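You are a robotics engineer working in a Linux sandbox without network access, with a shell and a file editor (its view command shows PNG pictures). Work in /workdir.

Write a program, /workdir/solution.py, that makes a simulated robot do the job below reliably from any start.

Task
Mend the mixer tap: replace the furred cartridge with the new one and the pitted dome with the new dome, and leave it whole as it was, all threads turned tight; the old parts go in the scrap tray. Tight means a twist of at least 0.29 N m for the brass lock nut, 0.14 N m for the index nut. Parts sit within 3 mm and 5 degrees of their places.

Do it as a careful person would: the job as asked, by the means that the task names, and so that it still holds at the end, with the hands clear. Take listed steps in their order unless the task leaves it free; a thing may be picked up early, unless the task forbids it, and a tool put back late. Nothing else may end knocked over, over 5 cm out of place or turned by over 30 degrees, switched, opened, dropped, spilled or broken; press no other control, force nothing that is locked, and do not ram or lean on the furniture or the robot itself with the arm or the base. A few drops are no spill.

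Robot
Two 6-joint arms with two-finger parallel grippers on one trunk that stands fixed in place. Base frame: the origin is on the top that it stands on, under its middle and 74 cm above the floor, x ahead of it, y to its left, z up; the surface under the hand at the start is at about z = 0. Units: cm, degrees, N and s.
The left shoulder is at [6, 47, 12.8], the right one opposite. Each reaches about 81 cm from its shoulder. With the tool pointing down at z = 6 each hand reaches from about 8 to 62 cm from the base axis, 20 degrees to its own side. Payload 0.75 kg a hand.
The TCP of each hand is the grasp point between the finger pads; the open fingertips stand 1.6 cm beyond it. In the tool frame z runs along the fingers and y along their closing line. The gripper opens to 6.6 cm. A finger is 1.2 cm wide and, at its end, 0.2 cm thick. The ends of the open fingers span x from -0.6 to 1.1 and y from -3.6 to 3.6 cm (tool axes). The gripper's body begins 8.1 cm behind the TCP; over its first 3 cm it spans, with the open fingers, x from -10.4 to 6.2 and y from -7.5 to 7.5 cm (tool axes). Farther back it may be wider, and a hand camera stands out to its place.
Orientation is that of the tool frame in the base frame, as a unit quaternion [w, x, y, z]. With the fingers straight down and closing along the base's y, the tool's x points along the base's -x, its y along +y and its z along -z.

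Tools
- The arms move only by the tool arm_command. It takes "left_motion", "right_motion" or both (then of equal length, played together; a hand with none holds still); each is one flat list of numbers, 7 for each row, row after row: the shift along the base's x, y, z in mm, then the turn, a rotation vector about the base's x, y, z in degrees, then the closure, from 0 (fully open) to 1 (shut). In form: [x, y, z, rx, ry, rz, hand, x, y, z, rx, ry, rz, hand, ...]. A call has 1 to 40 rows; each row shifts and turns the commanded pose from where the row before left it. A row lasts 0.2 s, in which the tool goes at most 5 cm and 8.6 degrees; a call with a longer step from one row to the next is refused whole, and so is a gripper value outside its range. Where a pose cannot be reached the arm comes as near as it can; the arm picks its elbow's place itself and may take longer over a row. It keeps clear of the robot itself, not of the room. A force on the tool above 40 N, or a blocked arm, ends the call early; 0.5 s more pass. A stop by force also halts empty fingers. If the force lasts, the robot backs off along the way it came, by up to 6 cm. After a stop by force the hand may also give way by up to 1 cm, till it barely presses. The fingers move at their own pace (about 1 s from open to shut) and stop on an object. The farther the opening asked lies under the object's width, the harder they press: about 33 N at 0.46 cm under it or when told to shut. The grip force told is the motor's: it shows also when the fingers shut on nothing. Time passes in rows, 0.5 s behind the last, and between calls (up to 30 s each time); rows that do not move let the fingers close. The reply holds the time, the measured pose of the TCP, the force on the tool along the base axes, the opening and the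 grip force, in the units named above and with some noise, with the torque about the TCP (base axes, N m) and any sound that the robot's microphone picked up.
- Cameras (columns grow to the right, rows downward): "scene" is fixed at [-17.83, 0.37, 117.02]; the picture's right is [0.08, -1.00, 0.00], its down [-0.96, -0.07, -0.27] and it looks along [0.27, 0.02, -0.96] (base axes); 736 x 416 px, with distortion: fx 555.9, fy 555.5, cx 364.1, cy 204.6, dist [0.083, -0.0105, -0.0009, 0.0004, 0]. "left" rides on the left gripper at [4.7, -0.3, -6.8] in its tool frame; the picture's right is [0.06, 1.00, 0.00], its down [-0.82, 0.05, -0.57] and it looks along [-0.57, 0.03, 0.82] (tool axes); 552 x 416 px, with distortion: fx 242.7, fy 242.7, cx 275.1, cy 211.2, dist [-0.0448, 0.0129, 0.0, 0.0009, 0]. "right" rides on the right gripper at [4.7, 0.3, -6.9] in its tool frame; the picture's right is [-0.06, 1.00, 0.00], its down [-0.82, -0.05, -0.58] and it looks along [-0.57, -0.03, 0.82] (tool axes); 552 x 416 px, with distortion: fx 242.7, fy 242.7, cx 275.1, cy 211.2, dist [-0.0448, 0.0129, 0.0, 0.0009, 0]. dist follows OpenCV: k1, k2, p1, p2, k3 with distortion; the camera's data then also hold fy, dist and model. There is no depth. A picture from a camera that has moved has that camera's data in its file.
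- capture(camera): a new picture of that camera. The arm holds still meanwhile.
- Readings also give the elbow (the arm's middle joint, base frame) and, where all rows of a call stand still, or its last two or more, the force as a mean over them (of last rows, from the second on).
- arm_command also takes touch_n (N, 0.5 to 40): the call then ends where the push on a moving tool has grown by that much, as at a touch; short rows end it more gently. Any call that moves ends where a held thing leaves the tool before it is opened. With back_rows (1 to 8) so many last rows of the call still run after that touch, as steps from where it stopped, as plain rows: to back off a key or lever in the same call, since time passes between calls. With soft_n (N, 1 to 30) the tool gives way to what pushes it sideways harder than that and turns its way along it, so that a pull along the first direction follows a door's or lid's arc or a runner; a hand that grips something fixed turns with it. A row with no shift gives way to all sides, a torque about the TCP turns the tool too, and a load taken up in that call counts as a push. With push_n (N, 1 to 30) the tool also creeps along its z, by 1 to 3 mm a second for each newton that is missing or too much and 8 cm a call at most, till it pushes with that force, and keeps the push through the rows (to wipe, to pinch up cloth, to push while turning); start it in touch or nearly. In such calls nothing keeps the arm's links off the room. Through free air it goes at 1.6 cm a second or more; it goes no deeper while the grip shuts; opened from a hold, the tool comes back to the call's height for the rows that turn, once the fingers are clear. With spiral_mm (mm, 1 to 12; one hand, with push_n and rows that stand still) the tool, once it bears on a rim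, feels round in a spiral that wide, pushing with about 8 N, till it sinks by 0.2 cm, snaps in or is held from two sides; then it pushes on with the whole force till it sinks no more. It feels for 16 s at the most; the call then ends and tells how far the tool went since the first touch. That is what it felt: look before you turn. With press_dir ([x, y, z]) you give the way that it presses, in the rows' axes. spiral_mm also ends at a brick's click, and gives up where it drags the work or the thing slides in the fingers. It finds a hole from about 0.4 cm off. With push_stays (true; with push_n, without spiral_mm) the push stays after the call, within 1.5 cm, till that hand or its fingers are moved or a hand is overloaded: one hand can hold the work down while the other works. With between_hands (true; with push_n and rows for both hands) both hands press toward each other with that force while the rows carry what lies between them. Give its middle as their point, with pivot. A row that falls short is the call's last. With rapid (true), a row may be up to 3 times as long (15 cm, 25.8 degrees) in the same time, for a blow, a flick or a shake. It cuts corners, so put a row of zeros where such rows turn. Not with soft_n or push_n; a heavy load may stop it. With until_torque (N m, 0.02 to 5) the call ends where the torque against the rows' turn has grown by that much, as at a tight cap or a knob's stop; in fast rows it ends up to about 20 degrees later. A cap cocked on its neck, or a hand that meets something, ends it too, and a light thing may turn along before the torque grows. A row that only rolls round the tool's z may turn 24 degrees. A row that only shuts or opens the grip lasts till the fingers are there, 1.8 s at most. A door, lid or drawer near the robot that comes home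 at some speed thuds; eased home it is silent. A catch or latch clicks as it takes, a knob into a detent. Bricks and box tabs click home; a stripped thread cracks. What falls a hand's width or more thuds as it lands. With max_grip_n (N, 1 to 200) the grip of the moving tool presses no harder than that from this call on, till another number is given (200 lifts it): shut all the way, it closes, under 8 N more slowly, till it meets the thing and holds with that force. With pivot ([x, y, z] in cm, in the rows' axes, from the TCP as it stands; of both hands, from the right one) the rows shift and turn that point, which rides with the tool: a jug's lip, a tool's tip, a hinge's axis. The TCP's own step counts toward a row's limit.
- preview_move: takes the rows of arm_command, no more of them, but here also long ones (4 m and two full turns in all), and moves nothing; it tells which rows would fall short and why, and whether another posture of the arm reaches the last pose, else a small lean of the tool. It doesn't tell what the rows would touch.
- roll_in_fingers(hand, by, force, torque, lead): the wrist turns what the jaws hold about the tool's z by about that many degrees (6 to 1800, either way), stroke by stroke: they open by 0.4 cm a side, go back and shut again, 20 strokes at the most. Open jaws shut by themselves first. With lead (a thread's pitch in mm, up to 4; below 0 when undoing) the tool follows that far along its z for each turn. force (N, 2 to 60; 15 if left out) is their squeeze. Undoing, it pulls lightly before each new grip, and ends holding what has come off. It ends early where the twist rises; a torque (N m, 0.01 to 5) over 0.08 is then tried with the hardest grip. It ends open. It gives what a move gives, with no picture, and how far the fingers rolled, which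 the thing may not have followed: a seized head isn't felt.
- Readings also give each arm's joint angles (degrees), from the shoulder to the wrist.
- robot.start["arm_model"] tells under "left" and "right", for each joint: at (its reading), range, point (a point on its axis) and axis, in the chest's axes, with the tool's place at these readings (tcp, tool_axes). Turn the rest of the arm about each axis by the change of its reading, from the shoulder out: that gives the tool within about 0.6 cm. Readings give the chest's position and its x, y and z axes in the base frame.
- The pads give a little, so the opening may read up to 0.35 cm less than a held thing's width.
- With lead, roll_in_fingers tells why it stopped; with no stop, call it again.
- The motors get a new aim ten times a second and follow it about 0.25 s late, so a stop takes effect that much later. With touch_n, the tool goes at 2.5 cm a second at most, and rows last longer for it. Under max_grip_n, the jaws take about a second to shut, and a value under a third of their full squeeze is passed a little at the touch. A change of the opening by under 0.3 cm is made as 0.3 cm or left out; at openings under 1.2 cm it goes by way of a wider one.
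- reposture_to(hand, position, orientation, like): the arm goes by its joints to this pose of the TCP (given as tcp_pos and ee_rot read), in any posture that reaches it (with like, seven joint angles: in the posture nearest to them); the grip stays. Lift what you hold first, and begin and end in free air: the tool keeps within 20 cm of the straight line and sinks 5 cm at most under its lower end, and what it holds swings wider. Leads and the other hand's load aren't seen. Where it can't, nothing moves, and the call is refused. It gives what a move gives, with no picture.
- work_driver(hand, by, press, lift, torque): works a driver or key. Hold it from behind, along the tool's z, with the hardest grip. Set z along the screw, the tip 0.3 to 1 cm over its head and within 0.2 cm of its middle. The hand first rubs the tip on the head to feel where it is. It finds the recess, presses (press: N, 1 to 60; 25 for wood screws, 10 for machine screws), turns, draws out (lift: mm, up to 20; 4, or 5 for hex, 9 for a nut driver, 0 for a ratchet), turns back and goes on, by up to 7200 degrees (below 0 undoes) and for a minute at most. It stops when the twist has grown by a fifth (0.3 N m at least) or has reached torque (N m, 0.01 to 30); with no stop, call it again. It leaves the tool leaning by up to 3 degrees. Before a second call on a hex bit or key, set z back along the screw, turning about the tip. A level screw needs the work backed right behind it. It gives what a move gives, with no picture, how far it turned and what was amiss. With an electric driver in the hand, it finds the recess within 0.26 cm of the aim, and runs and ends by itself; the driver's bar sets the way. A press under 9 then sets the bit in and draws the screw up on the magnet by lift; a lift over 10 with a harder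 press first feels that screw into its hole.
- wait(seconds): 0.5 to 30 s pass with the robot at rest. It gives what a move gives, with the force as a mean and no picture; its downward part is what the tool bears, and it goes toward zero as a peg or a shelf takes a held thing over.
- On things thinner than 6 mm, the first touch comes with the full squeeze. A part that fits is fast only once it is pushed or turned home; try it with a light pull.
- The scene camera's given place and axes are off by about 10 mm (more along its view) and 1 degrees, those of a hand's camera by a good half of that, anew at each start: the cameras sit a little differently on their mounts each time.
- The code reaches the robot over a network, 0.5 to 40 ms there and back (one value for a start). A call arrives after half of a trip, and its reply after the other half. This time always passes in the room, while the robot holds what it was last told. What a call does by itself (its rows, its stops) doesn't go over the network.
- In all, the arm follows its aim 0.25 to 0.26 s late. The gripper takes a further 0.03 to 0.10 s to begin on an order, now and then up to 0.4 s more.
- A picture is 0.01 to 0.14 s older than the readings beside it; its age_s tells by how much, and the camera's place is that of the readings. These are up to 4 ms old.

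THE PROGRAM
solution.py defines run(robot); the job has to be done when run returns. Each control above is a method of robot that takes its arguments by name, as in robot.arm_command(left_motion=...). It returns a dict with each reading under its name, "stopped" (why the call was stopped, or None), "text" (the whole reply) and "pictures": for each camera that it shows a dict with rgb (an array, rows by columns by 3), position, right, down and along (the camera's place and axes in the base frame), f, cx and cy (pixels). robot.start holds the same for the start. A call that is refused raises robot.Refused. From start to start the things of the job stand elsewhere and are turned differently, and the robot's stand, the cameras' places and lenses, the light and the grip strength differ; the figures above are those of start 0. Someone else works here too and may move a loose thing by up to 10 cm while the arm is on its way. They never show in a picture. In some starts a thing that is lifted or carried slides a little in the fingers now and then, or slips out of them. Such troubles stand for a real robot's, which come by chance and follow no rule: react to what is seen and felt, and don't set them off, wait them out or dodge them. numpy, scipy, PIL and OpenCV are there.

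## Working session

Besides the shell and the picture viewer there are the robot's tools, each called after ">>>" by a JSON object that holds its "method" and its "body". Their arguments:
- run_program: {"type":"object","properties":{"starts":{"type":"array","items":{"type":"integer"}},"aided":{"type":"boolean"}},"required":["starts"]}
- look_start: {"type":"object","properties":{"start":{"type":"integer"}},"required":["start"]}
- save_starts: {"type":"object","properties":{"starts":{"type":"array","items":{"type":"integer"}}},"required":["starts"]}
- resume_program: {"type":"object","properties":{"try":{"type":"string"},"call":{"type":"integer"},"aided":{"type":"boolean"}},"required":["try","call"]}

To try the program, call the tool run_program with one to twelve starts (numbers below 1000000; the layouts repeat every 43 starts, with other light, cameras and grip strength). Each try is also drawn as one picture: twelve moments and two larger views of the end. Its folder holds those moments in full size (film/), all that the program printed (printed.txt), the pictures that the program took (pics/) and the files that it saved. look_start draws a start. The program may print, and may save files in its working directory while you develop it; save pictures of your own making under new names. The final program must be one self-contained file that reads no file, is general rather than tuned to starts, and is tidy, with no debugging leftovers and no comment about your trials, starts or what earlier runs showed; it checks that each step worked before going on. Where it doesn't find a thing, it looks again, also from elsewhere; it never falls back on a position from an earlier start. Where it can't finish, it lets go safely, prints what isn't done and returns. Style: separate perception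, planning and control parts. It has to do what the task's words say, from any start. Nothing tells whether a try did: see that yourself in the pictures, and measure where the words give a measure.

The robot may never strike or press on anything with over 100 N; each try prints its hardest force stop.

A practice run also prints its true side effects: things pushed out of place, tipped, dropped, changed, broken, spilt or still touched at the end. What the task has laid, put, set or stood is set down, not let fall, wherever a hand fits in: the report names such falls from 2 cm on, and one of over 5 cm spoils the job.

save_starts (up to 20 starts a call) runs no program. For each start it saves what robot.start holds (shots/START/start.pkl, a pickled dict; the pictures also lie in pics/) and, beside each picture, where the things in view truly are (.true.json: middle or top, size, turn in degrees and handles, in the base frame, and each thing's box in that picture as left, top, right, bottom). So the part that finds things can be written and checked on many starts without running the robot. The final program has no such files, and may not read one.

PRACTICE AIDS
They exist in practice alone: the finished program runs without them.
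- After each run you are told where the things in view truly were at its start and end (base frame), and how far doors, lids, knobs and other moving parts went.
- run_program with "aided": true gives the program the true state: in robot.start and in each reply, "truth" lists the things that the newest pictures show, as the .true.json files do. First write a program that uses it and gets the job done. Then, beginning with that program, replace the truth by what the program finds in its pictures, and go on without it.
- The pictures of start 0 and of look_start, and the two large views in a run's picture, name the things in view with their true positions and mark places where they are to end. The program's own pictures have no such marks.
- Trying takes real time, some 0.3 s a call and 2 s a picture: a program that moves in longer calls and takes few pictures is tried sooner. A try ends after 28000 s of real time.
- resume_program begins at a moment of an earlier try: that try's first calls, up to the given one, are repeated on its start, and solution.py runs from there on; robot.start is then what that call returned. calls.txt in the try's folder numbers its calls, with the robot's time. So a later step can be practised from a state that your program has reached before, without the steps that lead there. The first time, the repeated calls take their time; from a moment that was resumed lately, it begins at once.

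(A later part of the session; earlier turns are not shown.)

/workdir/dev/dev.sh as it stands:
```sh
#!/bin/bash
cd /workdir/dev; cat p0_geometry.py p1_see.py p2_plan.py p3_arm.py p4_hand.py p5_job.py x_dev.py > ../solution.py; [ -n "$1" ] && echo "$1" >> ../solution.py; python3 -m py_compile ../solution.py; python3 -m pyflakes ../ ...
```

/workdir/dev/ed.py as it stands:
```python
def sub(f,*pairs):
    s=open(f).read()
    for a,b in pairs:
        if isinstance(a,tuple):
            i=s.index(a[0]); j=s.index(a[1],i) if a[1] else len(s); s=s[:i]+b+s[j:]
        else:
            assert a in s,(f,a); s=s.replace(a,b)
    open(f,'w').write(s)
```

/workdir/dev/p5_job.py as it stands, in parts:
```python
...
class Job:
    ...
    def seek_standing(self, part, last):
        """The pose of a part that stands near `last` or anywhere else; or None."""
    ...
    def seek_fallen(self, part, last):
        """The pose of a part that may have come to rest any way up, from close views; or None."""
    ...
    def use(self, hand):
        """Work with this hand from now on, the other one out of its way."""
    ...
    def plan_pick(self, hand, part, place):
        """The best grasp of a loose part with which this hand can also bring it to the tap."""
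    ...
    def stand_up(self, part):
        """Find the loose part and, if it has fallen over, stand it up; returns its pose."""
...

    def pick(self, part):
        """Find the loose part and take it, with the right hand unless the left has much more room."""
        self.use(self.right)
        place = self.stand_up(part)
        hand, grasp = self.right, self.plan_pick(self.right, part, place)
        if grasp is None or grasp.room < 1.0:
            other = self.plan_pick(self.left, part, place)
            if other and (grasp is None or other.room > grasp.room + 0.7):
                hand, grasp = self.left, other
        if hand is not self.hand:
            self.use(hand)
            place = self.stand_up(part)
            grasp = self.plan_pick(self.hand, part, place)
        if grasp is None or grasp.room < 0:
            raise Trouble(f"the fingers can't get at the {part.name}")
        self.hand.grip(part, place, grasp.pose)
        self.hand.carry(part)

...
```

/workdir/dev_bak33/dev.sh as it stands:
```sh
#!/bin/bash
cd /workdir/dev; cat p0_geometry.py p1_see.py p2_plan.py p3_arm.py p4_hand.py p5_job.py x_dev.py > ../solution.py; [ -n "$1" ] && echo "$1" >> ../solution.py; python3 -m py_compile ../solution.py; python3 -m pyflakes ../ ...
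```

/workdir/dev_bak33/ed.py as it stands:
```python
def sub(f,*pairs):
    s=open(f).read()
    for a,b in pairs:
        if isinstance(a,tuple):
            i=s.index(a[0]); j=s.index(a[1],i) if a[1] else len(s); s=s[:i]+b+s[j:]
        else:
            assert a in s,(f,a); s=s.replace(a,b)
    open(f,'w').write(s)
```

```bash
cd /workdir/dev && cat > e54.py <<'EOF'
from ed import sub
sub('p5_job.py', (("    def pick(self, part):", "        if grasp is None or grasp.room < 0:"),
'''    def hand_for(self, part, place):
        """The hand that is to take a standing part: the right one, unless the left has much more room."""
        right = self.plan_pick(self.right, part, place)
        left = None if right and right.room > 1.0 else self.plan_pick(self.left, part, place)
        return self.left if left and (right is None or left.room > right.room + 0.7) else self.right

    def pick(self, part):
        """Find the loose part and take it."""
        self.use(self.right if part in self.bench.fallen else self.hand_for(part, self.bench.loose[part]))
        place = self.stand_up(part)
        hand = self.hand_for(part, place)
        if hand is not self.hand:
            self.use(hand)
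            place = self.stand_up(part)
        grasp = self.plan_pick(self.hand, part, place)
'''))
EOF
python3 e54.py && ./dev.sh; grep -n 'loose' p4_hand.py p5_job.py
```

```text
p4_hand.py:237:        self.bench.loose.pop(part, None)
p4_hand.py:267:        place = bench.loose[part] = Pose(at_height(self.foot, place.p[2]), place.R)
p4_hand.py:275:            bench.loose[part] = Pose(at_height(seen.p, place.p[2]), seen.R)
p5_job.py:65:                bench.loose[part] = place
p5_job.py:68:            if part not in bench.loose:
p5_job.py:85:        """Sightings of a loose part that don't coincide with anything else that is known."""
p5_job.py:143:        """Where the loose part is now; what one hand doesn't see, the other one looks for."""
p5_job.py:144:        last = self.bench.loose.get(part)
p5_job.py:150:                self.bench.loose[part] = place
p5_job.py:157:        inside = [part for part, pose in bench.loose.items() if bench.in_tray(pose.p)]
p5_job.py:168:            bench.loose[part] = bench.loose[part].shifted(tray.p - last.p)
p5_job.py:185:        """The best grasp of a loose part with which this hand can also bring it to the tap."""
p5_job.py:213:        """Find the loose part and, if it has fallen over, stand it up; returns its pose."""
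p5_job.py:231:        """Find the loose part and take it."""
p5_job.py:232:        self.use(self.right if part in self.bench.fallen else self.hand_for(part, self.bench.loose[part]))
p5_job.py:301:        if not bench.in_tray(bench.loose[part].p, 0.7 * part.shape.radius):
p5_job.py:378:                if attempt > 2 and part in self.bench.loose:
```

>>> {"method": "run_program", "body": {"starts": [239,240,241,242,243,244,245,246,247,248,249,281], "aided": true}}

```text
start 239: the program ran to its end; ended at 1286 s after 1175 calls; force stops 0; side effects: none; picture: runs/053_start239/film.png
truly, at the start (base frame, cm): new cartridge middle [18.1, -18.4, 5.0], turned 56.0 degrees; new dome middle [27.1, -14.1, 2.2], turned -56.0 degrees; tap lever middle [17.3, -2.0, 19.0], turned -150.0 degrees; index nut middle [19.0, -5.0, 20.5], turned -150.0 degrees; pitted dome middle [19.0, -5.0, 15.1], turned -150.0 degrees; mixer scrap top [31.9, -27.1, 0.4], turned -91.0 degrees; scrap tray middle [31.9, -27.1, 1.3], turned -91.0 degrees; large float middle [0.0, -29.0, 1.3], turned -79.0 degrees; tap leaflet middle [49.7, 15.4, 13.3], turned -107.0 degrees
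truly, at the end (base frame, cm): new dome middle [19.1, -5.0, 15.1], turned 80.0 degrees; tap lever middle [17.3, -2.0, 19.0], turned -150.0 degrees; index nut middle [19.0, -5.0, 20.5], turned -60.0 degrees; furred cartridge middle [28.8, -23.9, 5.4], turned -179.0 degrees; pitted dome middle [34.3, -29.5, 2.6], turned -180.0 degrees; mixer scrap top [31.9, -27.1, 0.4], turned -91.0 degrees; easing oil cap middle [61.0, -63.0, 15.2], turned -103.0 degrees; scrap tray middle [31.9, -27.1, 1.3], turned -91.0 degrees; tap grease lid middle [59.0, -50.0, 4.2], turned -86.0 degrees; tap leaflet middle [49.7, 15.4, 13.3], turned -107.0 degrees
The part left the fingers; trying again.
The lock nut is tightened to about 0.60 N m.
The index nut is tightened to about 0.23 N m.
The tap is mended.

start 240: the program ran to its end; ended at 1280 s after 1181 calls; force stops 0; side effects: none; picture: runs/053_start240/film.png
truly, at the start (base frame, cm): new cartridge middle [11.3, -9.9, 5.0], turned -4.0 degrees; new dome middle [32.3, -18.5, 2.2], turned -163.0 degrees; tap lever middle [27.3, -2.0, 19.0], turned -150.0 degrees; index nut middle [29.0, -5.0, 20.5], turned -150.0 degrees; pitted dome middle [29.0, -5.0, 15.1], turned -150.0 degrees; mixer scrap top [28.8, -33.1, 0.4], turned -5.0 degrees; scrap tray middle [28.8, -33.1, 1.3], turned -5.0 degrees; large float middle [10.0, -29.0, 1.3], turned -79.0 degrees; tap leaflet middle [55.8, 25.7, 13.3], turned -91.0 degrees
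truly, at the end (base frame, cm): new dome middle [29.0, -5.1, 15.1], turned -27.0 degrees; tap lever middle [27.4, -2.0, 19.0], turned -152.0 degrees; index nut middle [29.0, -5.0, 20.5], turned -88.0 degrees; furred cartridge middle [25.9, -29.6, 5.4], turned -165.0 degrees; pitted dome middle [30.8, -35.5, 2.6], turned -180.0 degrees; mixer scrap top [28.8, -33.1, 0.4], turned -5.0 degrees; scrap tray middle [28.8, -33.1, 1.3], turned -5.0 degrees; tap leaflet middle [55.8, 25.7, 13.3], turned -91.0 degrees; large float middle [10.0, -29.0, 1.3], turned -79.0 degrees
The lock nut is tightened to about 0.57 N m.
The index nut is tightened to about 0.26 N m.
The tap is mended.

start 241: the program ran to its end; ended at 1207 s after 1123 calls; force stops 0; side effects: none; picture: runs/053_start241/film.png
truly, at the start (base frame, cm): new cartridge middle [9.0, 2.2, 5.0], turned -59.0 degrees; new dome middle [46.5, -3.9, 2.2], turned -150.0 degrees; tap lever middle [22.3, -2.0, 19.0], turned -150.0 degrees; index nut middle [24.0, -5.0, 20.5], turned -150.0 degrees; pitted dome middle [24.0, -5.0, 15.1], turned -150.0 degrees; mixer scrap top [21.0, -27.2, 0.4], turned -101.0 degrees; tap leaflet middle [40.4, 35.0, 13.3], turned -111.0 degrees; scrap tray middle [21.0, -27.2, 1.3], turned -101.0 degrees; large float middle [5.0, -29.0, 1.3], turned -79.0 degrees
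truly, at the end (base frame, cm): new dome middle [24.0, -5.1, 15.1], turned -135.0 degrees; tap lever middle [22.3, -2.0, 19.0], turned -151.0 degrees; index nut middle [24.0, -5.0, 20.5], turned -79.0 degrees; furred cartridge middle [18.6, -23.8, 5.4], turned -134.0 degrees; pitted dome middle [22.7, -29.8, 2.6], turned -180.0 degrees; mixer scrap top [21.0, -27.2, 0.4], turned -101.0 degrees; tap leaflet middle [40.4, 35.0, 13.3], turned -111.0 degrees; scrap tray middle [21.0, -27.2, 1.3], turned -101.0 degrees; easing oil cap middle [66.0, -63.0, 15.2], turned -103.0 degrees
The lock nut is tightened to about 0.56 N m.
The index nut is tightened to about 0.24 N m.
The tap is mended.

start 242: the program ran to its end; ended at 1255 s after 1161 calls; force stops 0; side effects: none; picture: runs/053_start242/film.png
truly, at the start (base frame, cm): new cartridge middle [9.4, -1.5, 5.0], turned -40.0 degrees; new dome middle [35.0, -2.3, 2.2], turned -8.0 degrees; tap lever middle [17.3, -2.0, 19.0], turned -150.0 degrees; index nut middle [19.0, -5.0, 20.5], turned -150.0 degrees; pitted dome middle [19.0, -5.0, 15.1], turned -150.0 degrees; mixer scrap top [21.9, -27.0, 0.4], turned -120.0 degrees; scrap tray middle [21.9, -27.0, 1.3], turned -120.0 degrees; tap leaflet middle [49.7, 26.3, 13.3], turned -91.0 degrees
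truly, at the end (base frame, cm): new dome middle [19.0, -4.9, 15.1], turned 67.0 degrees; tap lever middle [17.3, -2.0, 19.0], turned -150.0 degrees; index nut middle [19.0, -5.0, 20.5], turned -44.0 degrees; furred cartridge middle [20.8, -22.8, 5.4], turned -166.0 degrees; pitted dome middle [22.8, -29.9, 2.6], turned 154.0 degrees; mixer scrap top [21.9, -27.0, 0.4], turned -120.0 degrees; tap leaflet middle [49.7, 26.3, 13.3], turned -91.0 degrees; easing oil cap middle [61.0, -63.0, 15.2], turned -103.0 degrees; scrap tray middle [21.9, -27.0, 1.3], turned -120.0 degrees; tap grease lid middle [59.0, -50.0, 4.2], turned -86.0 degrees
The lock nut is tightened to about 0.62 N m.
The index nut is not where it was; trying again.
The index nut is tightened to about 0.28 N m.
The tap is mended.

start 243: the program ran to its end; ended at 1311 s after 1161 calls; force stops 0; side effects: none; picture: runs/053_start243/film.png
truly, at the start (base frame, cm): new cartridge middle [10.8, 5.9, 5.0], turned -105.0 degrees; new dome middle [13.1, -10.2, 2.2], turned -142.0 degrees; tap lever middle [22.3, 3.0, 19.0], turned -150.0 degrees; index nut middle [24.0, 0.0, 20.5], turned -150.0 degrees; pitted dome middle [24.0, 0.0, 15.1], turned -150.0 degrees; mixer scrap top [36.7, -24.3, 0.4], turned -64.0 degrees; tap leaflet middle [46.2, 30.4, 13.3], turned -82.0 degrees; scrap tray middle [36.7, -24.3, 1.3], turned -64.0 degrees; large float middle [5.0, -24.0, 1.3], turned -79.0 degrees
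truly, at the end (base frame, cm): new dome middle [24.0, 0.0, 15.1], turned -67.0 degrees; tap lever middle [22.3, 3.0, 19.0], turned -151.0 degrees; index nut middle [24.0, 0.0, 20.5], turned -66.0 degrees; furred cartridge middle [32.5, -22.8, 5.4], turned 179.0 degrees; pitted dome middle [39.4, -25.4, 2.6], turned -150.0 degrees; mixer scrap top [36.7, -24.3, 0.4], turned -64.0 degrees; tap leaflet middle [46.2, 30.4, 13.3], turned -82.0 degrees; scrap tray middle [36.7, -24.3, 1.3], turned -64.0 degrees; easing oil cap middle [66.0, -58.0, 15.2], turned -103.0 degrees
The lock nut is tightened to about 0.52 N m.
The index nut is tightened to about 0.33 N m.
The tap is mended.

start 244: the program ran to its end; ended at 1269 s after 1154 calls; force stops 0; side effects: none; picture: runs/053_start244/film.png
truly, at the start (base frame, cm): new cartridge middle [9.2, 4.0, 5.0], turned -66.0 degrees; new dome middle [28.1, -11.6, 2.2], turned 166.0 degrees; tap lever middle [17.3, 3.0, 19.0], turned -150.0 degrees; index nut middle [19.0, 0.0, 20.5], turned -150.0 degrees; pitted dome middle [19.0, 0.0, 15.1], turned -150.0 degrees; mixer scrap top [14.0, -26.3, 0.4], turned -114.0 degrees; tap leaflet middle [51.3, 29.3, 13.3], turned -101.0 degrees; scrap tray middle [14.0, -26.3, 1.3], turned -114.0 degrees; tap grease lid middle [59.0, -45.0, 4.2], turned -86.0 degrees
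truly, at the end (base frame, cm): new dome middle [19.0, 0.0, 15.1], turned -119.0 degrees; tap lever middle [17.3, 3.0, 19.0], turned -151.0 degrees; index nut middle [19.0, 0.0, 20.5], turned -55.0 degrees; furred cartridge middle [12.6, -22.3, 5.4], turned -150.0 degrees; pitted dome middle [15.2, -29.1, 2.6], turned -120.0 degrees; mixer scrap top [14.0, -26.3, 0.4], turned -114.0 degrees; tap leaflet middle [51.3, 29.3, 13.3], turned -101.0 degrees; easing oil cap middle [61.0, -58.0, 15.2], turned -103.0 degrees; tap grease lid middle [59.0, -45.0, 4.2], turned -86.0 degrees; scrap tray middle [14.0, -26.3, 1.3], turned -114.0 degrees; easing oil can middle [61.0, -58.0, 8.0], turned -103.0 degrees; tap grease tub middle [59.0, -45.0, 2.4], turned -86.0 degrees
The lock nut is tightened to about 0.47 N m.
The index nut is not where it was; trying again.
The index nut is tightened to about 0.23 N m.
The tap is mended.

start 245: the program ran to its end; ended at 1205 s after 1123 calls; force stops 0; side effects: none; picture: runs/053_start245/film.png
truly, at the start (base frame, cm): new cartridge middle [19.9, -14.3, 5.0], turned 93.0 degrees; new dome middle [5.6, -13.8, 2.2], turned 48.0 degrees; tap lever middle [22.3, -2.0, 19.0], turned -150.0 degrees; index nut middle [24.0, -5.0, 20.5], turned -150.0 degrees; pitted dome middle [24.0, -5.0, 15.1], turned -150.0 degrees; mixer scrap top [37.9, -22.0, 0.4], turned 127.0 degrees; tap leaflet middle [39.1, 26.1, 13.3], turned -89.0 degrees; scrap tray middle [37.9, -22.0, 1.3], turned 127.0 degrees; large float middle [5.0, -29.0, 1.3], turned -79.0 degrees
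truly, at the end (base frame, cm): new dome middle [24.0, -5.0, 15.1], turned 93.0 degrees; tap lever middle [22.3, -2.0, 19.0], turned -150.0 degrees; index nut middle [24.0, -5.0, 20.5], turned -80.0 degrees; furred cartridge middle [33.3, -21.4, 5.4], turned 180.0 degrees; pitted dome middle [40.7, -22.5, 2.6], turned -133.0 degrees; mixer scrap top [37.9, -22.0, 0.4], turned 127.0 degrees; tap leaflet middle [39.1, 26.1, 13.3], turned -89.0 degrees; easing oil cap middle [66.0, -63.0, 15.2], turned -103.0 degrees; scrap tray middle [37.9, -22.0, 1.3], turned 127.0 degrees
The lock nut is tightened to about 0.56 N m.
The new dome is not where it was; trying again.
The index nut is tightened to about 0.23 N m.
The tap is mended.

start 246: the program ran to its end; ended at 1303 s after 1193 calls; force stops 0; side effects: none; picture: runs/053_start246/film.png
truly, at the start (base frame, cm): new cartridge middle [9.6, -2.8, 5.0], turned -43.0 degrees; new dome middle [19.6, -4.3, 2.2], turned 163.0 degrees; tap lever middle [27.3, -2.0, 19.0], turned -150.0 degrees; index nut middle [29.0, -5.0, 20.5], turned -150.0 degrees; pitted dome middle [29.0, -5.0, 15.1], turned -150.0 degrees; mixer scrap top [38.2, -35.4, 0.4], turned -96.0 degrees; scrap tray middle [38.2, -35.4, 1.3], turned -96.0 degrees; large float middle [10.0, -29.0, 1.3], turned -79.0 degrees; tap leaflet middle [55.2, 26.4, 13.3], turned -77.0 degrees
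truly, at the end (base frame, cm): new dome middle [29.0, -4.9, 15.1], turned -18.0 degrees; tap lever middle [27.2, -2.1, 19.0], turned -149.0 degrees; index nut middle [29.0, -5.0, 20.5], turned -86.0 degrees; furred cartridge middle [35.4, -31.8, 5.4], turned 150.0 degrees; pitted dome middle [40.1, -37.7, 2.6], turned -180.0 degrees; mixer scrap top [38.2, -35.4, 0.4], turned -96.0 degrees; scrap tray middle [38.2, -35.4, 1.3], turned -96.0 degrees; tap leaflet middle [55.2, 26.4, 13.3], turned -77.0 degrees; large float middle [10.0, -29.0, 1.3], turned -79.0 degrees
The lock nut is tightened to about 0.55 N m.
The index nut is tightened to about 0.23 N m.
The tap is mended.

start 247: the program ran to its end; ended at 1206 s after 1121 calls; force stops 0; side effects: none; picture: runs/053_start247/film.png
truly, at the start (base frame, cm): new cartridge middle [12.9, -15.0, 5.0], turned 57.0 degrees; new dome middle [39.5, -14.5, 2.2], turned -138.0 degrees; tap lever middle [27.3, -2.0, 19.0], turned -150.0 degrees; index nut middle [29.0, -5.0, 20.5], turned -150.0 degrees; pitted dome middle [29.0, -5.0, 15.1], turned -150.0 degrees; mixer scrap top [32.1, -29.8, 0.4], turned -36.0 degrees; tap leaflet middle [50.1, 35.8, 13.3], turned -85.0 degrees; scrap tray middle [32.1, -29.8, 1.3], turned -36.0 degrees; large float middle [10.0, -29.0, 1.3], turned -79.0 degrees
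truly, at the end (base frame, cm): new dome middle [29.0, -5.1, 15.1], turned -18.0 degrees; tap lever middle [27.3, -2.0, 19.0], turned -150.0 degrees; index nut middle [29.0, -5.0, 20.5], turned -75.0 degrees; furred cartridge middle [31.3, -25.4, 5.4], turned -165.0 degrees; pitted dome middle [32.6, -32.8, 2.6], turned 150.0 degrees; mixer scrap top [32.2, -29.8, 0.4], turned -36.0 degrees; tap leaflet middle [50.1, 35.8, 13.3], turned -85.0 degrees; scrap tray middle [32.2, -29.8, 1.3], turned -36.0 degrees; large float middle [10.0, -29.0, 1.3], turned -79.0 degrees
The lock nut is tightened to about 0.48 N m.
The index nut is tightened to about 0.29 N m.
The tap is mended.

start 248: the program ran to its end; ended at 1307 s after 1134 calls; force stops 0; side effects: none; picture: runs/053_start248/film.png
truly, at the start (base frame, cm): new cartridge middle [20.1, -14.3, 5.0], turned -107.0 degrees; new dome middle [14.8, -2.4, 2.2], turned 89.0 degrees; tap lever middle [22.3, 3.0, 19.0], turned -150.0 degrees; index nut middle [24.0, 0.0, 20.5], turned -150.0 degrees; pitted dome middle [24.0, 0.0, 15.1], turned -150.0 degrees; mixer scrap top [22.2, -29.2, 0.4], turned -56.0 degrees; tap leaflet middle [49.1, 38.3, 13.3], turned -83.0 degrees; scrap tray middle [22.2, -29.2, 1.3], turned -56.0 degrees; large float middle [5.0, -24.0, 1.3], turned -79.0 degrees
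truly, at the end (base frame, cm): new dome middle [24.0, 0.0, 15.1], turned 149.0 degrees; tap lever middle [22.3, 3.0, 19.0], turned -151.0 degrees; index nut middle [24.0, 0.0, 20.5], turned -67.0 degrees; furred cartridge middle [23.0, -24.7, 5.4], turned -150.0 degrees; pitted dome middle [21.5, -32.2, 2.6], turned 136.0 degrees; mixer scrap top [22.2, -29.2, 0.4], turned -56.0 degrees; tap leaflet middle [49.1, 38.3, 13.3], turned -83.0 degrees; scrap tray middle [22.2, -29.2, 1.3], turned -56.0 degrees; easing oil cap middle [66.0, -58.0, 15.2], turned -103.0 degrees
The lock nut is tightened to about 0.52 N m.
The index nut is tightened to about 0.27 N m.
The tap is mended.

start 249: the program ran to its end; ended at 1346 s after 1167 calls; force stops 0; side effects: none; picture: runs/053_start249/film.png
truly, at the start (base frame, cm): new cartridge middle [15.1, -21.8, 5.0], turned 60.0 degrees; new dome middle [13.3, -6.6, 2.2], turned -19.0 degrees; tap lever middle [22.3, 3.0, 19.0], turned -150.0 degrees; index nut middle [24.0, 0.0, 20.5], turned -150.0 degrees; pitted dome middle [24.0, 0.0, 15.1], turned -150.0 degrees; mixer scrap top [35.2, -21.5, 0.4], turned 68.0 degrees; tap leaflet middle [38.8, 43.9, 13.3], turned -71.0 degrees; scrap tray middle [35.2, -21.5, 1.3], turned 68.0 degrees
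truly, at the end (base frame, cm): new dome middle [24.0, 0.1, 15.1], turned 71.0 degrees; tap lever middle [22.3, 3.0, 19.0], turned -151.0 degrees; index nut middle [24.0, 0.0, 20.5], turned -69.0 degrees; furred cartridge middle [33.4, -17.4, 5.4], turned -150.0 degrees; pitted dome middle [36.4, -24.3, 2.6], turned 169.0 degrees; mixer scrap top [35.2, -21.5, 0.4], turned 68.0 degrees; tap leaflet middle [38.8, 43.9, 13.3], turned -71.0 degrees; easing oil cap middle [66.0, -58.0, 15.2], turned -103.0 degrees; scrap tray middle [35.2, -21.5, 1.3], turned 68.0 degrees
The part left the fingers; trying again.
The lock nut is tightened to about 0.50 N m.
The index nut is tightened to about 0.34 N m.
The tap is mended.

start 281: the program ran to its end; ended at 1845 s after 1504 calls; force stops 0; side effects: none; picture: runs/053_start281/film.png
truly, at the start (base frame, cm): new cartridge middle [29.9, -6.6, 5.0], turned -49.0 degrees; new dome middle [13.4, 13.9, 2.2], turned 172.0 degrees; tap lever middle [17.3, 3.0, 19.0], turned -150.0 degrees; index nut middle [19.0, 0.0, 20.5], turned -150.0 degrees; pitted dome middle [19.0, 0.0, 15.1], turned -150.0 degrees; mixer scrap top [26.6, -19.9, 0.4], turned -115.0 degrees; tap leaflet middle [43.9, 36.0, 13.3], turned -109.0 degrees; scrap tray middle [26.6, -19.9, 1.3], turned -115.0 degrees; large float middle [0.0, -24.0, 1.3], turned -79.0 degrees
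truly, at the end (base frame, cm): new cartridge middle [18.9, 0.0, 15.6], turned -64.0 degrees; new dome middle [18.9, 0.0, 15.1], turned -173.0 degrees; brass lock nut middle [19.0, 0.0, 14.7], turned -176.0 degrees; tap lever middle [17.3, 3.0, 19.0], turned -150.0 degrees; index nut middle [19.0, 0.0, 20.5], turned -66.0 degrees; furred cartridge middle [25.0, -15.5, 5.4], turned -151.0 degrees; pitted dome middle [27.5, -22.4, 2.6], turned 149.0 degrees; mixer scrap top [26.6, -19.9, 0.4], turned -115.0 degrees; tap leaflet middle [43.9, 36.0, 13.3], turned -109.0 degrees; easing oil cap middle [61.0, -58.0, 15.2], turned -103.0 degrees; tap grease lid middle [59.0, -45.0, 4.2], turned -86.0 degrees; easing oil can middle [61.0, -58.0, 8.0], turned -103.0 degrees
The lock nut is tightened to about 0.62 N m.
The index nut is tightened to about 0.27 N m.
The tap is mended.
```

```bash
cd /workdir/runs; grep -n -E 'TAP|locate|seek_|USE|TROUBLE|find_covered|> install|> discard|> remove|plan_pick|settle slow' 053_start281/log.txt | cut -c1-200 | head -70
```

```text
14:  66  > locate new dome
15:  66   > seek_standing new dome None
34: 125   > seek_fallen new dome None
36: 135    find_covered [39, 40, 41] [(27.5, -5.8), (32.8, -5.4), (13.3, 14.8), (20.6, 13.5), (18.6, 17.4), (29.0, 18.2)]
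40: 179    find_covered [50] []
42: 184    find_covered [51] []
44: 191    find_covered [52, 53] []
46: 201    find_covered [54, 55, 56] [(10.4, -35.5), (4.1, -4.6)]
48: 214    > seek_standing new dome None
67: 274   USE left
108: 316   > seek_standing new dome None
120: 356 TAP [18.95  0.79  0.  ]/1 true [19.  0.  0.] lever 121.4 tray [ 26.84 -19.01   0.  ]/66 [26.6, -19.9, 1.3] [('new cartridge', array([29.95, -5.72, -0.05]), [29.9, -6.6, 5.0]), ('new dome', ar
121: 356 > remove index nut
123: 356   USE right
145: 502 > remove lever
162: 554 > discard pitted dome
171: 582   > locate_tray
178: 610 > remove lock nut
199: 726 > discard furred cartridge
208: 765   > locate_tray
215: 789 > install new cartridge
217: 789   plan_pick right new cartridge [29.95 -5.72 -0.05]/0 -> [29.95 -5.72  5.45]/y90/t0 room 2.6
219: 789    > locate new cartridge
220: 789     > seek_standing new cartridge [29.95 -5.72 -0.05]/0
222: 794   plan_pick right new cartridge [30.08 -5.49 -0.05]/-0 -> [30.08 -5.49  5.45]/y90/t0 room 2.5
223: 794   plan_pick right new cartridge [30.08 -5.49 -0.05]/-0 -> [30.08 -5.49  5.45]/y90/t0 room 2.5
238: 862 > install lock nut
240: 862   plan_pick right lock nut [ 37.14 -32.82   0.  ]/-165 -> [ 37.14 -32.82   2.7 ]/y30/t0 room 3.4
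242: 862    > locate lock nut
243: 862     > seek_standing lock nut [ 37.14 -32.82   0.  ]/-165
245: 868   plan_pick right lock nut [ 37.12 -32.6    0.04]/0 -> [ 37.12 -32.6    2.74]/y30/t0 room 3.3
246: 868   plan_pick right lock nut [ 37.12 -32.6    0.04]/0 -> [ 37.12 -32.6    2.74]/y30/t0 room 3.3
281:1085 > install new dome
283:1085   plan_pick right new dome [13.18 14.56 -0.16]/-0 -> [13.18 14.56  2.84]/y45/t40 room -1.3
284:1085   plan_pick left new dome [13.18 14.56 -0.16]/-0 -> [13.18 14.56  2.84]/y-90/t30 room 2.9
285:1085   USE left
287:1089    > locate new dome
288:1089     > seek_standing new dome [13.18 14.56 -0.16]/-0
290:1093   plan_pick right new dome [13.18 14.56 -0.18]/-0 -> [13.18 14.56  2.82]/y45/t40 room -1.3
291:1093   plan_pick left new dome [13.18 14.56 -0.18]/-0 -> [13.18 14.56  2.82]/y-90/t30 room 2.9
292:1093   plan_pick left new dome [13.18 14.56 -0.18]/-0 -> [13.18 14.56  2.82]/y-90/t30 room 2.9
307:1147 > install lever
309:1147   plan_pick right lever [ 42.07 -22.91   0.  ]/-6 -> [ 42.07 -22.91   2.  ]/y19/t0 room 4.1
310:1147   USE right
312:1150    > locate lever
313:1150     > seek_standing lever [ 42.07 -22.91   0.  ]/-6
315:1154   plan_pick right lever [ 42.18 -22.75  -0.01]/-7 -> [ 42.18 -22.75   1.99]/y18/t0 room 4.1
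316:1154   plan_pick right lever [ 42.18 -22.75  -0.01]/-7 -> [ 42.18 -22.75   1.99]/y18/t0 room 4.1
338:1239 > install index nut
340:1239   plan_pick right index nut [ 10.87 -16.97   0.  ]/-120 -> [ 10.87 -16.97   2.  ]/y75/t0 room 4.2
342:1239    > locate index nut
343:1239     > seek_standing index nut [ 10.87 -16.97   0.  ]/-120
345:1245   plan_pick right index nut [ 10.53 -16.88  -0.01]/-0 -> [ 10.53 -16.88   1.99]/y75/t0 room 4.0
346:1245   plan_pick right index nut [ 10.53 -16.88  -0.01]/-0 -> [ 10.53 -16.88   1.99]/y75/t0 room 4.0
384:1478  > discard pitted dome
385:1478   > locate_tray
386:1486   > locate pitted dome
387:1486    > seek_standing pitted dome [ 28.17 -21.56   0.4 ]/60
389:1489  > discard furred cartridge
390:1489   > locate_tray
391:1495   > locate furred cartridge
392:1495    > seek_standing furred cartridge [ 25.41 -14.59   0.4 ]/120
```

```bash
cd /workdir/dev && cat > e55.py <<'EOF'
from ed import sub
sub('p5_job.py', ('''        last = self.bench.loose.get(part)
        for hand in (self.hand, self.other_hand):
            self.use(hand)
            place = None if part in self.bench.fallen else self.seek_standing(part, last)
            place = place or self.seek_fallen(part, last)
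''','''        last = self.bench.loose.get(part)
        ways = [self.seek_fallen] if part in self.bench.fallen else [self.seek_standing, self.seek_fallen]
        searches = list(itertools.product((self.hand, self.other_hand), ways))
        if last is None:  # a part that hasn't been seen yet is more likely hidden than fallen
            searches.sort(key=lambda search: ways.index(search[1]))
        for hand, seek in searches:
            self.use(hand)
            place = seek(part, last)
'''))
EOF
python3 e55.py && ./dev.sh
```

```text
(no output)
```

>>> {"method": "run_program", "body": {"starts": [250,251,252,253,254,255,256,257,258,259,271,324], "aided": true}}

```text
start 250: the program ran to its end; ended at 1307 s after 1138 calls; force stops 0; side effects: none; picture: runs/054_start250/film.png
truly, at the start (base frame, cm): new cartridge middle [43.5, -6.0, 5.0], turned -169.0 degrees; new dome middle [30.3, -14.8, 2.2], turned 140.0 degrees; tap lever middle [22.3, 3.0, 19.0], turned -150.0 degrees; index nut middle [24.0, 0.0, 20.5], turned -150.0 degrees; pitted dome middle [24.0, 0.0, 15.1], turned -150.0 degrees; mixer scrap top [24.8, -31.8, 0.4], turned -78.0 degrees; tap leaflet middle [42.6, 42.7, 13.3], turned -79.0 degrees; scrap tray middle [24.8, -31.8, 1.3], turned -78.0 degrees; large float middle [5.0, -24.0, 1.3], turned -79.0 degrees
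truly, at the end (base frame, cm): new cartridge middle [24.0, -0.1, 15.6], turned -139.0 degrees; new dome middle [24.0, 0.0, 15.1], turned 125.0 degrees; tap lever middle [22.4, 3.0, 19.0], turned -152.0 degrees; index nut middle [24.0, 0.0, 20.5], turned -61.0 degrees; furred cartridge middle [27.2, -27.8, 5.4], turned -165.0 degrees; pitted dome middle [23.3, -34.1, 2.6], turned -150.0 degrees; mixer scrap top [24.8, -31.8, 0.4], turned -78.0 degrees; tap leaflet middle [42.6, 42.7, 13.3], turned -79.0 degrees; scrap tray middle [24.8, -31.8, 1.3], turned -78.0 degrees; easing oil cap middle [66.0, -58.0, 15.2], turned -103.0 degrees
The lock nut is tightened to about 0.62 N m.
The index nut is tightened to about 0.26 N m.
The tap is mended.

start 251: the program ran to its end; ended at 1425 s after 1265 calls; force stops 0; side effects: none; picture: runs/054_start251/film.png
truly, at the start (base frame, cm): new cartridge middle [24.1, -12.5, 5.0], turned -162.0 degrees; new dome middle [41.9, -0.7, 2.2], turned -167.0 degrees; tap lever middle [17.3, 3.0, 19.0], turned -150.0 degrees; index nut middle [19.0, 0.0, 20.5], turned -150.0 degrees; pitted dome middle [19.0, 0.0, 15.1], turned -150.0 degrees; mixer scrap top [13.2, -26.3, 0.4], turned -76.0 degrees; tap leaflet middle [40.1, 38.6, 13.3], turned -103.0 degrees; scrap tray middle [13.2, -26.3, 1.3], turned -76.0 degrees; large float middle [0.0, -24.0, 1.3], turned -79.0 degrees
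truly, at the end (base frame, cm): new dome middle [19.0, 0.0, 15.1], turned -137.0 degrees; tap lever middle [17.4, 3.0, 19.0], turned -151.0 degrees; index nut middle [19.0, 0.0, 20.5], turned -63.0 degrees; furred cartridge middle [15.8, -22.7, 5.4], turned -166.0 degrees; pitted dome middle [11.9, -29.2, 2.6], turned -155.0 degrees; mixer scrap top [13.2, -26.3, 0.4], turned -76.0 degrees; tap leaflet middle [40.1, 38.6, 13.3], turned -103.0 degrees; easing oil cap middle [61.0, -58.0, 15.2], turned -103.0 degrees; tap grease lid middle [59.0, -45.0, 4.2], turned -86.0 degrees; easing oil can middle [61.0, -58.0, 8.0], turned -103.0 degrees; tap grease tub middle [59.0, -45.0, 2.4], turned -86.0 degrees; scrap tray middle [13.2, -26.3, 1.3], turned -76.0 degrees
The part left the fingers; trying again.
The lock nut is not where it was; trying again.
The lock nut is tightened to about 0.64 N m.
The index nut is tightened to about 0.34 N m.
The tap is mended.

start 252: the program ran to its end; ended at 1233 s after 1108 calls; force stops 0; side effects: none; picture: runs/054_start252/film.png
truly, at the start (base frame, cm): new cartridge middle [44.2, -7.3, 5.0], turned 99.0 degrees; new dome middle [18.5, -5.9, 2.2], turned 170.0 degrees; tap lever middle [27.3, -2.0, 19.0], turned -150.0 degrees; index nut middle [29.0, -5.0, 20.5], turned -150.0 degrees; pitted dome middle [29.0, -5.0, 15.1], turned -150.0 degrees; mixer scrap top [24.6, -38.3, 0.4], turned -90.0 degrees; scrap tray middle [24.6, -38.3, 1.3], turned -90.0 degrees; large float middle [10.0, -29.0, 1.3], turned -79.0 degrees; tap leaflet middle [60.8, 26.0, 13.3], turned -99.0 degrees
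truly, at the end (base frame, cm): new dome middle [28.9, -5.1, 15.1], turned 49.0 degrees; tap lever middle [27.3, -2.0, 19.0], turned -151.0 degrees; index nut middle [29.0, -5.0, 20.5], turned -86.0 degrees; furred cartridge middle [27.7, -35.1, 5.4], turned -166.0 degrees; pitted dome middle [22.6, -40.3, 2.6], turned 106.0 degrees; mixer scrap top [24.7, -38.3, 0.4], turned -90.0 degrees; scrap tray middle [24.7, -38.3, 1.3], turned -90.0 degrees; large float middle [10.0, -29.0, 1.3], turned -79.0 degrees; tap leaflet middle [60.8, 26.0, 13.3], turned -99.0 degrees
The lock nut is tightened to about 0.51 N m.
The index nut is tightened to about 0.37 N m.
The tap is mended.

start 253: the program ran to its end; ended at 1361 s after 1173 calls; force stops 0; side effects: none; picture: runs/054_start253/film.png
truly, at the start (base frame, cm): new cartridge middle [12.6, -3.8, 5.0], turned 123.0 degrees; new dome middle [37.0, -7.7, 2.2], turned 134.0 degrees; tap lever middle [22.3, 3.0, 19.0], turned -150.0 degrees; index nut middle [24.0, 0.0, 20.5], turned -150.0 degrees; pitted dome middle [24.0, 0.0, 15.1], turned -150.0 degrees; mixer scrap top [36.3, -23.4, 0.4], turned -150.0 degrees; tap leaflet middle [46.2, 30.5, 13.3], turned -76.0 degrees; scrap tray middle [36.3, -23.4, 1.3], turned -150.0 degrees; large float middle [5.0, -24.0, 1.3], turned -79.0 degrees
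truly, at the end (base frame, cm): new dome middle [24.0, 0.0, 15.1], turned 90.0 degrees; tap lever middle [22.4, 3.0, 19.0], turned -151.0 degrees; index nut middle [24.0, 0.0, 20.5], turned -66.0 degrees; furred cartridge middle [37.2, -19.1, 5.4], turned -180.0 degrees; pitted dome middle [35.3, -26.4, 2.6], turned -134.0 degrees; mixer scrap top [36.3, -23.4, 0.4], turned -150.0 degrees; tap leaflet middle [46.2, 30.5, 13.3], turned -76.0 degrees; easing oil cap middle [66.0, -58.0, 15.2], turned -103.0 degrees; scrap tray middle [36.3, -23.4, 1.3], turned -150.0 degrees
The lock nut is tightened to about 0.52 N m.
The index nut is tightened to about 0.31 N m.
The tap is mended.

start 254: the program ran to its end; ended at 1260 s after 1185 calls; force stops 0; side effects: none; picture: runs/054_start254/film.png
truly, at the start (base frame, cm): new cartridge middle [39.3, -4.2, 5.0], turned -111.0 degrees; new dome middle [19.3, -14.5, 2.2], turned -105.0 degrees; tap lever middle [12.3, 3.0, 19.0], turned -150.0 degrees; index nut middle [14.0, 0.0, 20.5], turned -150.0 degrees; pitted dome middle [14.0, 0.0, 15.1], turned -150.0 degrees; mixer scrap top [17.3, -27.2, 0.4], turned 95.0 degrees; tap leaflet middle [37.4, 37.1, 13.3], turned -83.0 degrees; scrap tray middle [17.3, -27.2, 1.3], turned 95.0 degrees; tap grease lid middle [54.0, -45.0, 4.2], turned -86.0 degrees; easing oil cap middle [56.0, -58.0, 15.2], turned -103.0 degrees; tap grease tub middle [54.0, -45.0, 2.4], turned -86.0 degrees
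truly, at the end (base frame, cm): new dome middle [14.1, 0.1, 15.1], turned -105.0 degrees; tap lever middle [12.2, 2.9, 19.0], turned -149.0 degrees; index nut middle [14.0, 0.0, 20.5], turned -96.0 degrees; furred cartridge middle [13.8, -24.3, 5.4], turned -136.0 degrees; pitted dome middle [19.4, -29.1, 2.6], turned 179.0 degrees; mixer scrap top [17.3, -27.2, 0.4], turned 95.0 degrees; tap leaflet middle [37.4, 37.1, 13.3], turned -83.0 degrees; easing oil cap middle [56.0, -58.0, 15.2], turned -103.0 degrees; tap grease lid middle [54.0, -45.0, 4.2], turned -86.0 degrees; easing oil can middle [56.0, -58.0, 8.0], turned -103.0 degrees; tap grease tub middle [54.0, -45.0, 2.4], turned -86.0 degrees; scrap tray middle [17.3, -27.2, 1.3], turned 95.0 degrees
The lock nut is tightened to about 0.57 N m.
The index nut is tightened to about 0.37 N m.
The tap is mended.

start 255: the program ran to its end; ended at 1316 s after 1126 calls; force stops 0; side effects: none; picture: runs/054_start255/film.png
truly, at the start (base frame, cm): new cartridge middle [43.9, -16.6, 5.0], turned 129.0 degrees; new dome middle [11.1, -6.4, 2.2], turned -102.0 degrees; tap lever middle [22.3, 3.0, 19.0], turned -150.0 degrees; index nut middle [24.0, 0.0, 20.5], turned -150.0 degrees; pitted dome middle [24.0, 0.0, 15.1], turned -150.0 degrees; mixer scrap top [19.7, -26.7, 0.4], turned -112.0 degrees; scrap tray middle [19.7, -26.7, 1.3], turned -112.0 degrees; tap leaflet middle [51.2, 33.7, 13.3], turned -71.0 degrees; large float middle [5.0, -24.0, 1.3], turned -79.0 degrees
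truly, at the end (base frame, cm): new dome middle [23.9, 0.0, 15.1], turned -132.0 degrees; tap lever middle [22.3, 3.0, 19.0], turned -150.0 degrees; index nut middle [24.0, 0.0, 20.5], turned -53.0 degrees; furred cartridge middle [18.0, -22.5, 5.4], turned -151.0 degrees; pitted dome middle [21.0, -29.2, 2.6], turned 164.0 degrees; mixer scrap top [19.7, -26.6, 0.4], turned -112.0 degrees; tap leaflet middle [51.2, 33.7, 13.3], turned -71.0 degrees; scrap tray middle [19.7, -26.6, 1.3], turned -112.0 degrees; easing oil cap middle [66.0, -58.0, 15.2], turned -103.0 degrees
The lock nut is tightened to about 0.54 N m.
The index nut is tightened to about 0.24 N m.
The tap is mended.

start 256: the program ran to its end; ended at 1334 s after 1194 calls; force stops 0; side effects: none; picture: runs/054_start256/film.png
truly, at the start (base frame, cm): new cartridge middle [21.8, -14.9, 5.0], turned -109.0 degrees; new dome middle [47.3, -13.8, 2.2], turned -57.0 degrees; tap lever middle [22.3, 3.0, 19.0], turned -150.0 degrees; index nut middle [24.0, 0.0, 20.5], turned -150.0 degrees; pitted dome middle [24.0, 0.0, 15.1], turned -150.0 degrees; mixer scrap top [21.5, -28.2, 0.4], turned -114.0 degrees; tap leaflet middle [40.6, 40.5, 13.3], turned -94.0 degrees; scrap tray middle [21.5, -28.2, 1.3], turned -114.0 degrees; large float middle [5.0, -24.0, 1.3], turned -79.0 degrees
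truly, at the end (base frame, cm): new dome middle [23.9, 0.0, 15.1], turned -27.0 degrees; tap lever middle [22.2, 2.9, 19.0], turned -149.0 degrees; index nut middle [24.0, 0.0, 20.5], turned 156.0 degrees; furred cartridge middle [20.0, -24.0, 5.4], turned -147.0 degrees; pitted dome middle [22.9, -30.7, 2.6], turned 165.0 degrees; mixer scrap top [21.6, -28.2, 0.4], turned -114.0 degrees; tap leaflet middle [40.6, 40.5, 13.3], turned -94.0 degrees; scrap tray middle [21.6, -28.2, 1.3], turned -114.0 degrees; easing oil cap middle [66.0, -58.0, 15.2], turned -103.0 degrees
The lock nut is tightened to about 0.50 N m.
The index nut is tightened to about 0.23 N m.
The tap is mended.

start 257: the program ran to its end; ended at 1283 s after 1129 calls; force stops 0; side effects: none; picture: runs/054_start257/film.png
truly, at the start (base frame, cm): new cartridge middle [11.8, 0.5, 5.0], turned -14.0 degrees; new dome middle [0.6, -12.0, 2.2], turned -42.0 degrees; tap lever middle [17.3, 3.0, 19.0], turned -150.0 degrees; index nut middle [19.0, 0.0, 20.5], turned -150.0 degrees; pitted dome middle [19.0, 0.0, 15.1], turned -150.0 degrees; mixer scrap top [18.9, -28.3, 0.4], turned 113.0 degrees; tap leaflet middle [35.1, 40.5, 13.3], turned -70.0 degrees; scrap tray middle [18.9, -28.3, 1.3], turned 113.0 degrees; large float middle [0.0, -24.0, 1.3], turned -79.0 degrees
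truly, at the end (base frame, cm): new dome middle [19.0, 0.0, 15.1], turned -27.0 degrees; tap lever middle [17.3, 3.0, 19.0], turned -150.0 degrees; index nut middle [19.0, 0.0, 20.5], turned -65.0 degrees; furred cartridge middle [20.8, -24.0, 5.4], turned -165.0 degrees; pitted dome middle [17.7, -31.0, 2.6], turned -149.0 degrees; mixer scrap top [18.9, -28.3, 0.4], turned 113.0 degrees; tap leaflet middle [35.1, 40.5, 13.3], turned -70.0 degrees; easing oil cap middle [61.0, -58.0, 15.2], turned -103.0 degrees; scrap tray middle [18.9, -28.3, 1.3], turned 113.0 degrees; tap grease lid middle [59.0, -45.0, 4.2], turned -86.0 degrees; easing oil can middle [61.0, -58.0, 8.0], turned -103.0 degrees; tap grease tub middle [59.0, -45.0, 2.4], turned -86.0 degrees
The lock nut is tightened to about 0.55 N m.
The index nut is tightened to about 0.28 N m.
The tap is mended.

start 258: the program ran to its end; ended at 1194 s after 1090 calls; force stops 0; side effects: none; picture: runs/054_start258/film.png
truly, at the start (base frame, cm): new cartridge middle [7.4, -9.0, 5.0], turned -125.0 degrees; new dome middle [33.2, -14.1, 2.2], turned -94.0 degrees; tap lever middle [17.3, -2.0, 19.0], turned -150.0 degrees; index nut middle [19.0, -5.0, 20.5], turned -150.0 degrees; pitted dome middle [19.0, -5.0, 15.1], turned -150.0 degrees; mixer scrap top [26.5, -38.0, 0.4], turned -91.0 degrees; tap leaflet middle [41.9, 30.2, 13.3], turned -86.0 degrees; scrap tray middle [26.5, -38.0, 1.3], turned -91.0 degrees; easing oil cap middle [61.0, -63.0, 15.2], turned -103.0 degrees; tap grease lid middle [59.0, -50.0, 4.2], turned -86.0 degrees; tap grease tub middle [59.0, -50.0, 2.4], turned -86.0 degrees
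truly, at the end (base frame, cm): new dome middle [19.0, -5.0, 15.1], turned -94.0 degrees; tap lever middle [17.2, -2.1, 19.0], turned -149.0 degrees; index nut middle [19.0, -5.0, 20.5], turned -63.0 degrees; furred cartridge middle [23.3, -34.7, 5.4], turned 149.0 degrees; pitted dome middle [28.5, -40.2, 2.6], turned 178.0 degrees; mixer scrap top [26.5, -38.0, 0.4], turned -91.0 degrees; tap leaflet middle [41.9, 30.2, 13.3], turned -86.0 degrees; scrap tray middle [26.5, -38.0, 1.3], turned -91.0 degrees; easing oil cap middle [61.0, -63.0, 15.2], turned -103.0 degrees; tap grease lid middle [59.0, -50.0, 4.2], turned -86.0 degrees; tap grease tub middle [59.0, -50.0, 2.4], turned -86.0 degrees
The lock nut is tightened to about 0.58 N m.
The index nut is tightened to about 0.29 N m.
The tap is mended.

start 259: the program ran to its end; ended at 1415 s after 1194 calls; force stops 0; side effects: none; picture: runs/054_start259/film.png
truly, at the start (base frame, cm): new cartridge middle [30.6, 12.4, 5.0], turned 169.0 degrees; new dome middle [37.1, -9.6, 2.2], turned -168.0 degrees; tap lever middle [22.3, 3.0, 19.0], turned -150.0 degrees; index nut middle [24.0, 0.0, 20.5], turned -150.0 degrees; pitted dome middle [24.0, 0.0, 15.1], turned -150.0 degrees; mixer scrap top [25.5, -28.1, 0.4], turned -77.0 degrees; tap leaflet middle [40.4, 41.1, 13.3], turned -85.0 degrees; scrap tray middle [25.5, -28.1, 1.3], turned -77.0 degrees; large float middle [5.0, -24.0, 1.3], turned -79.0 degrees
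truly, at the end (base frame, cm): new cartridge middle [24.1, 0.0, 15.6], turned 169.0 degrees; new dome middle [24.1, 0.0, 15.1], turned 178.0 degrees; brass lock nut middle [24.0, 0.0, 14.7], turned -162.0 degrees; tap lever middle [22.3, 3.0, 19.0], turned -151.0 degrees; index nut middle [24.0, 0.0, 20.5], turned -65.0 degrees; furred cartridge middle [27.8, -24.4, 5.4], turned -165.0 degrees; pitted dome middle [23.9, -30.7, 2.6], turned -165.0 degrees; mixer scrap top [25.5, -28.1, 0.4], turned -77.0 degrees; tap leaflet middle [40.4, 41.1, 13.3], turned -85.0 degrees; scrap tray middle [25.5, -28.1, 1.3], turned -77.0 degrees; easing oil cap middle [66.0, -58.0, 15.2], turned -103.0 degrees
The lock nut is tightened to about 0.63 N m.
The index nut is tightened to about 0.32 N m.
The tap is mended.

start 271: the program ran to its end; ended at 1580 s after 1314 calls; force stops 1, the hardest at 40 N; side effects: none; picture: runs/054_start271/film.png
truly, at the start (base frame, cm): new cartridge middle [32.0, 10.9, 5.0], turned 52.0 degrees; new dome middle [18.8, -0.1, 2.2], turned -117.0 degrees; tap lever middle [32.3, -2.0, 19.0], turned -150.0 degrees; index nut middle [34.0, -5.0, 20.5], turned -150.0 degrees; pitted dome middle [34.0, -5.0, 15.1], turned -150.0 degrees; mixer scrap top [40.9, -22.5, 0.4], turned -82.0 degrees; tap leaflet middle [52.3, 33.4, 13.3], turned -110.0 degrees; large float middle [15.0, -29.0, 1.3], turned -79.0 degrees; scrap tray middle [40.9, -22.5, 1.3], turned -82.0 degrees
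truly, at the end (base frame, cm): new cartridge middle [34.0, -5.0, 15.6], turned 66.0 degrees; new dome middle [34.0, -5.0, 15.1], turned 138.0 degrees; brass lock nut middle [34.0, -5.0, 14.7], turned 178.0 degrees; tap lever middle [32.3, -2.0, 19.0], turned -150.0 degrees; index nut middle [34.0, -5.0, 20.5], turned -81.0 degrees; furred cartridge middle [37.5, -19.7, 5.4], turned 132.0 degrees; pitted dome middle [43.2, -24.4, 2.6], turned -151.0 degrees; mixer scrap top [40.9, -22.5, 0.4], turned -82.0 degrees; tap leaflet middle [52.3, 33.4, 13.3], turned -110.0 degrees; large float middle [15.0, -29.0, 1.3], turned -79.0 degrees; small float middle [7.0, -65.0, 1.1], turned -7.0 degrees
The arm was stopped on its way; trying again.
The lock nut is tightened to about 0.57 N m.
The index nut is tightened to about 0.26 N m.
The tap is mended.

start 324: the program ran to its end; ended at 1356 s after 1189 calls; force stops 0; side effects: none; picture: runs/054_start324/film.png
truly, at the start (base frame, cm): new cartridge middle [29.8, -6.6, 5.0], turned -49.0 degrees; new dome middle [13.4, 13.9, 2.2], turned 172.0 degrees; tap lever middle [17.3, 3.0, 19.0], turned -150.0 degrees; index nut middle [19.0, 0.0, 20.5], turned -150.0 degrees; pitted dome middle [19.0, 0.0, 15.1], turned -150.0 degrees; mixer scrap top [26.6, -19.9, 0.4], turned -115.0 degrees; tap leaflet middle [43.9, 36.0, 13.3], turned -109.0 degrees; scrap tray middle [26.6, -19.9, 1.3], turned -115.0 degrees; large float middle [0.0, -24.0, 1.3], turned -79.0 degrees
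truly, at the end (base frame, cm): new cartridge middle [19.0, 0.0, 15.6], turned -64.0 degrees; new dome middle [19.1, 0.0, 15.1], turned -173.0 degrees; brass lock nut middle [19.0, 0.0, 14.6], turned -178.0 degrees; tap lever middle [17.3, 3.0, 19.0], turned -150.0 degrees; index nut middle [19.0, 0.0, 20.5], turned -64.0 degrees; furred cartridge middle [25.1, -15.5, 5.4], turned -151.0 degrees; pitted dome middle [27.5, -22.4, 2.6], turned 150.0 degrees; mixer scrap top [26.6, -19.9, 0.4], turned -115.0 degrees; tap leaflet middle [43.9, 36.0, 13.3], turned -109.0 degrees; easing oil cap middle [61.0, -58.0, 15.2], turned -103.0 degrees; tap grease lid middle [59.0, -45.0, 4.2], turned -86.0 degrees; easing oil can middle [61.0, -58.0, 8.0], turned -103.0 degrees; tap grease tub middle [59.0, -45.0, 2.4], turned -86.0 degrees
The lock nut is tightened to about 0.70 N m.
The index nut is tightened to about 0.30 N m.
The tap is mended.
```

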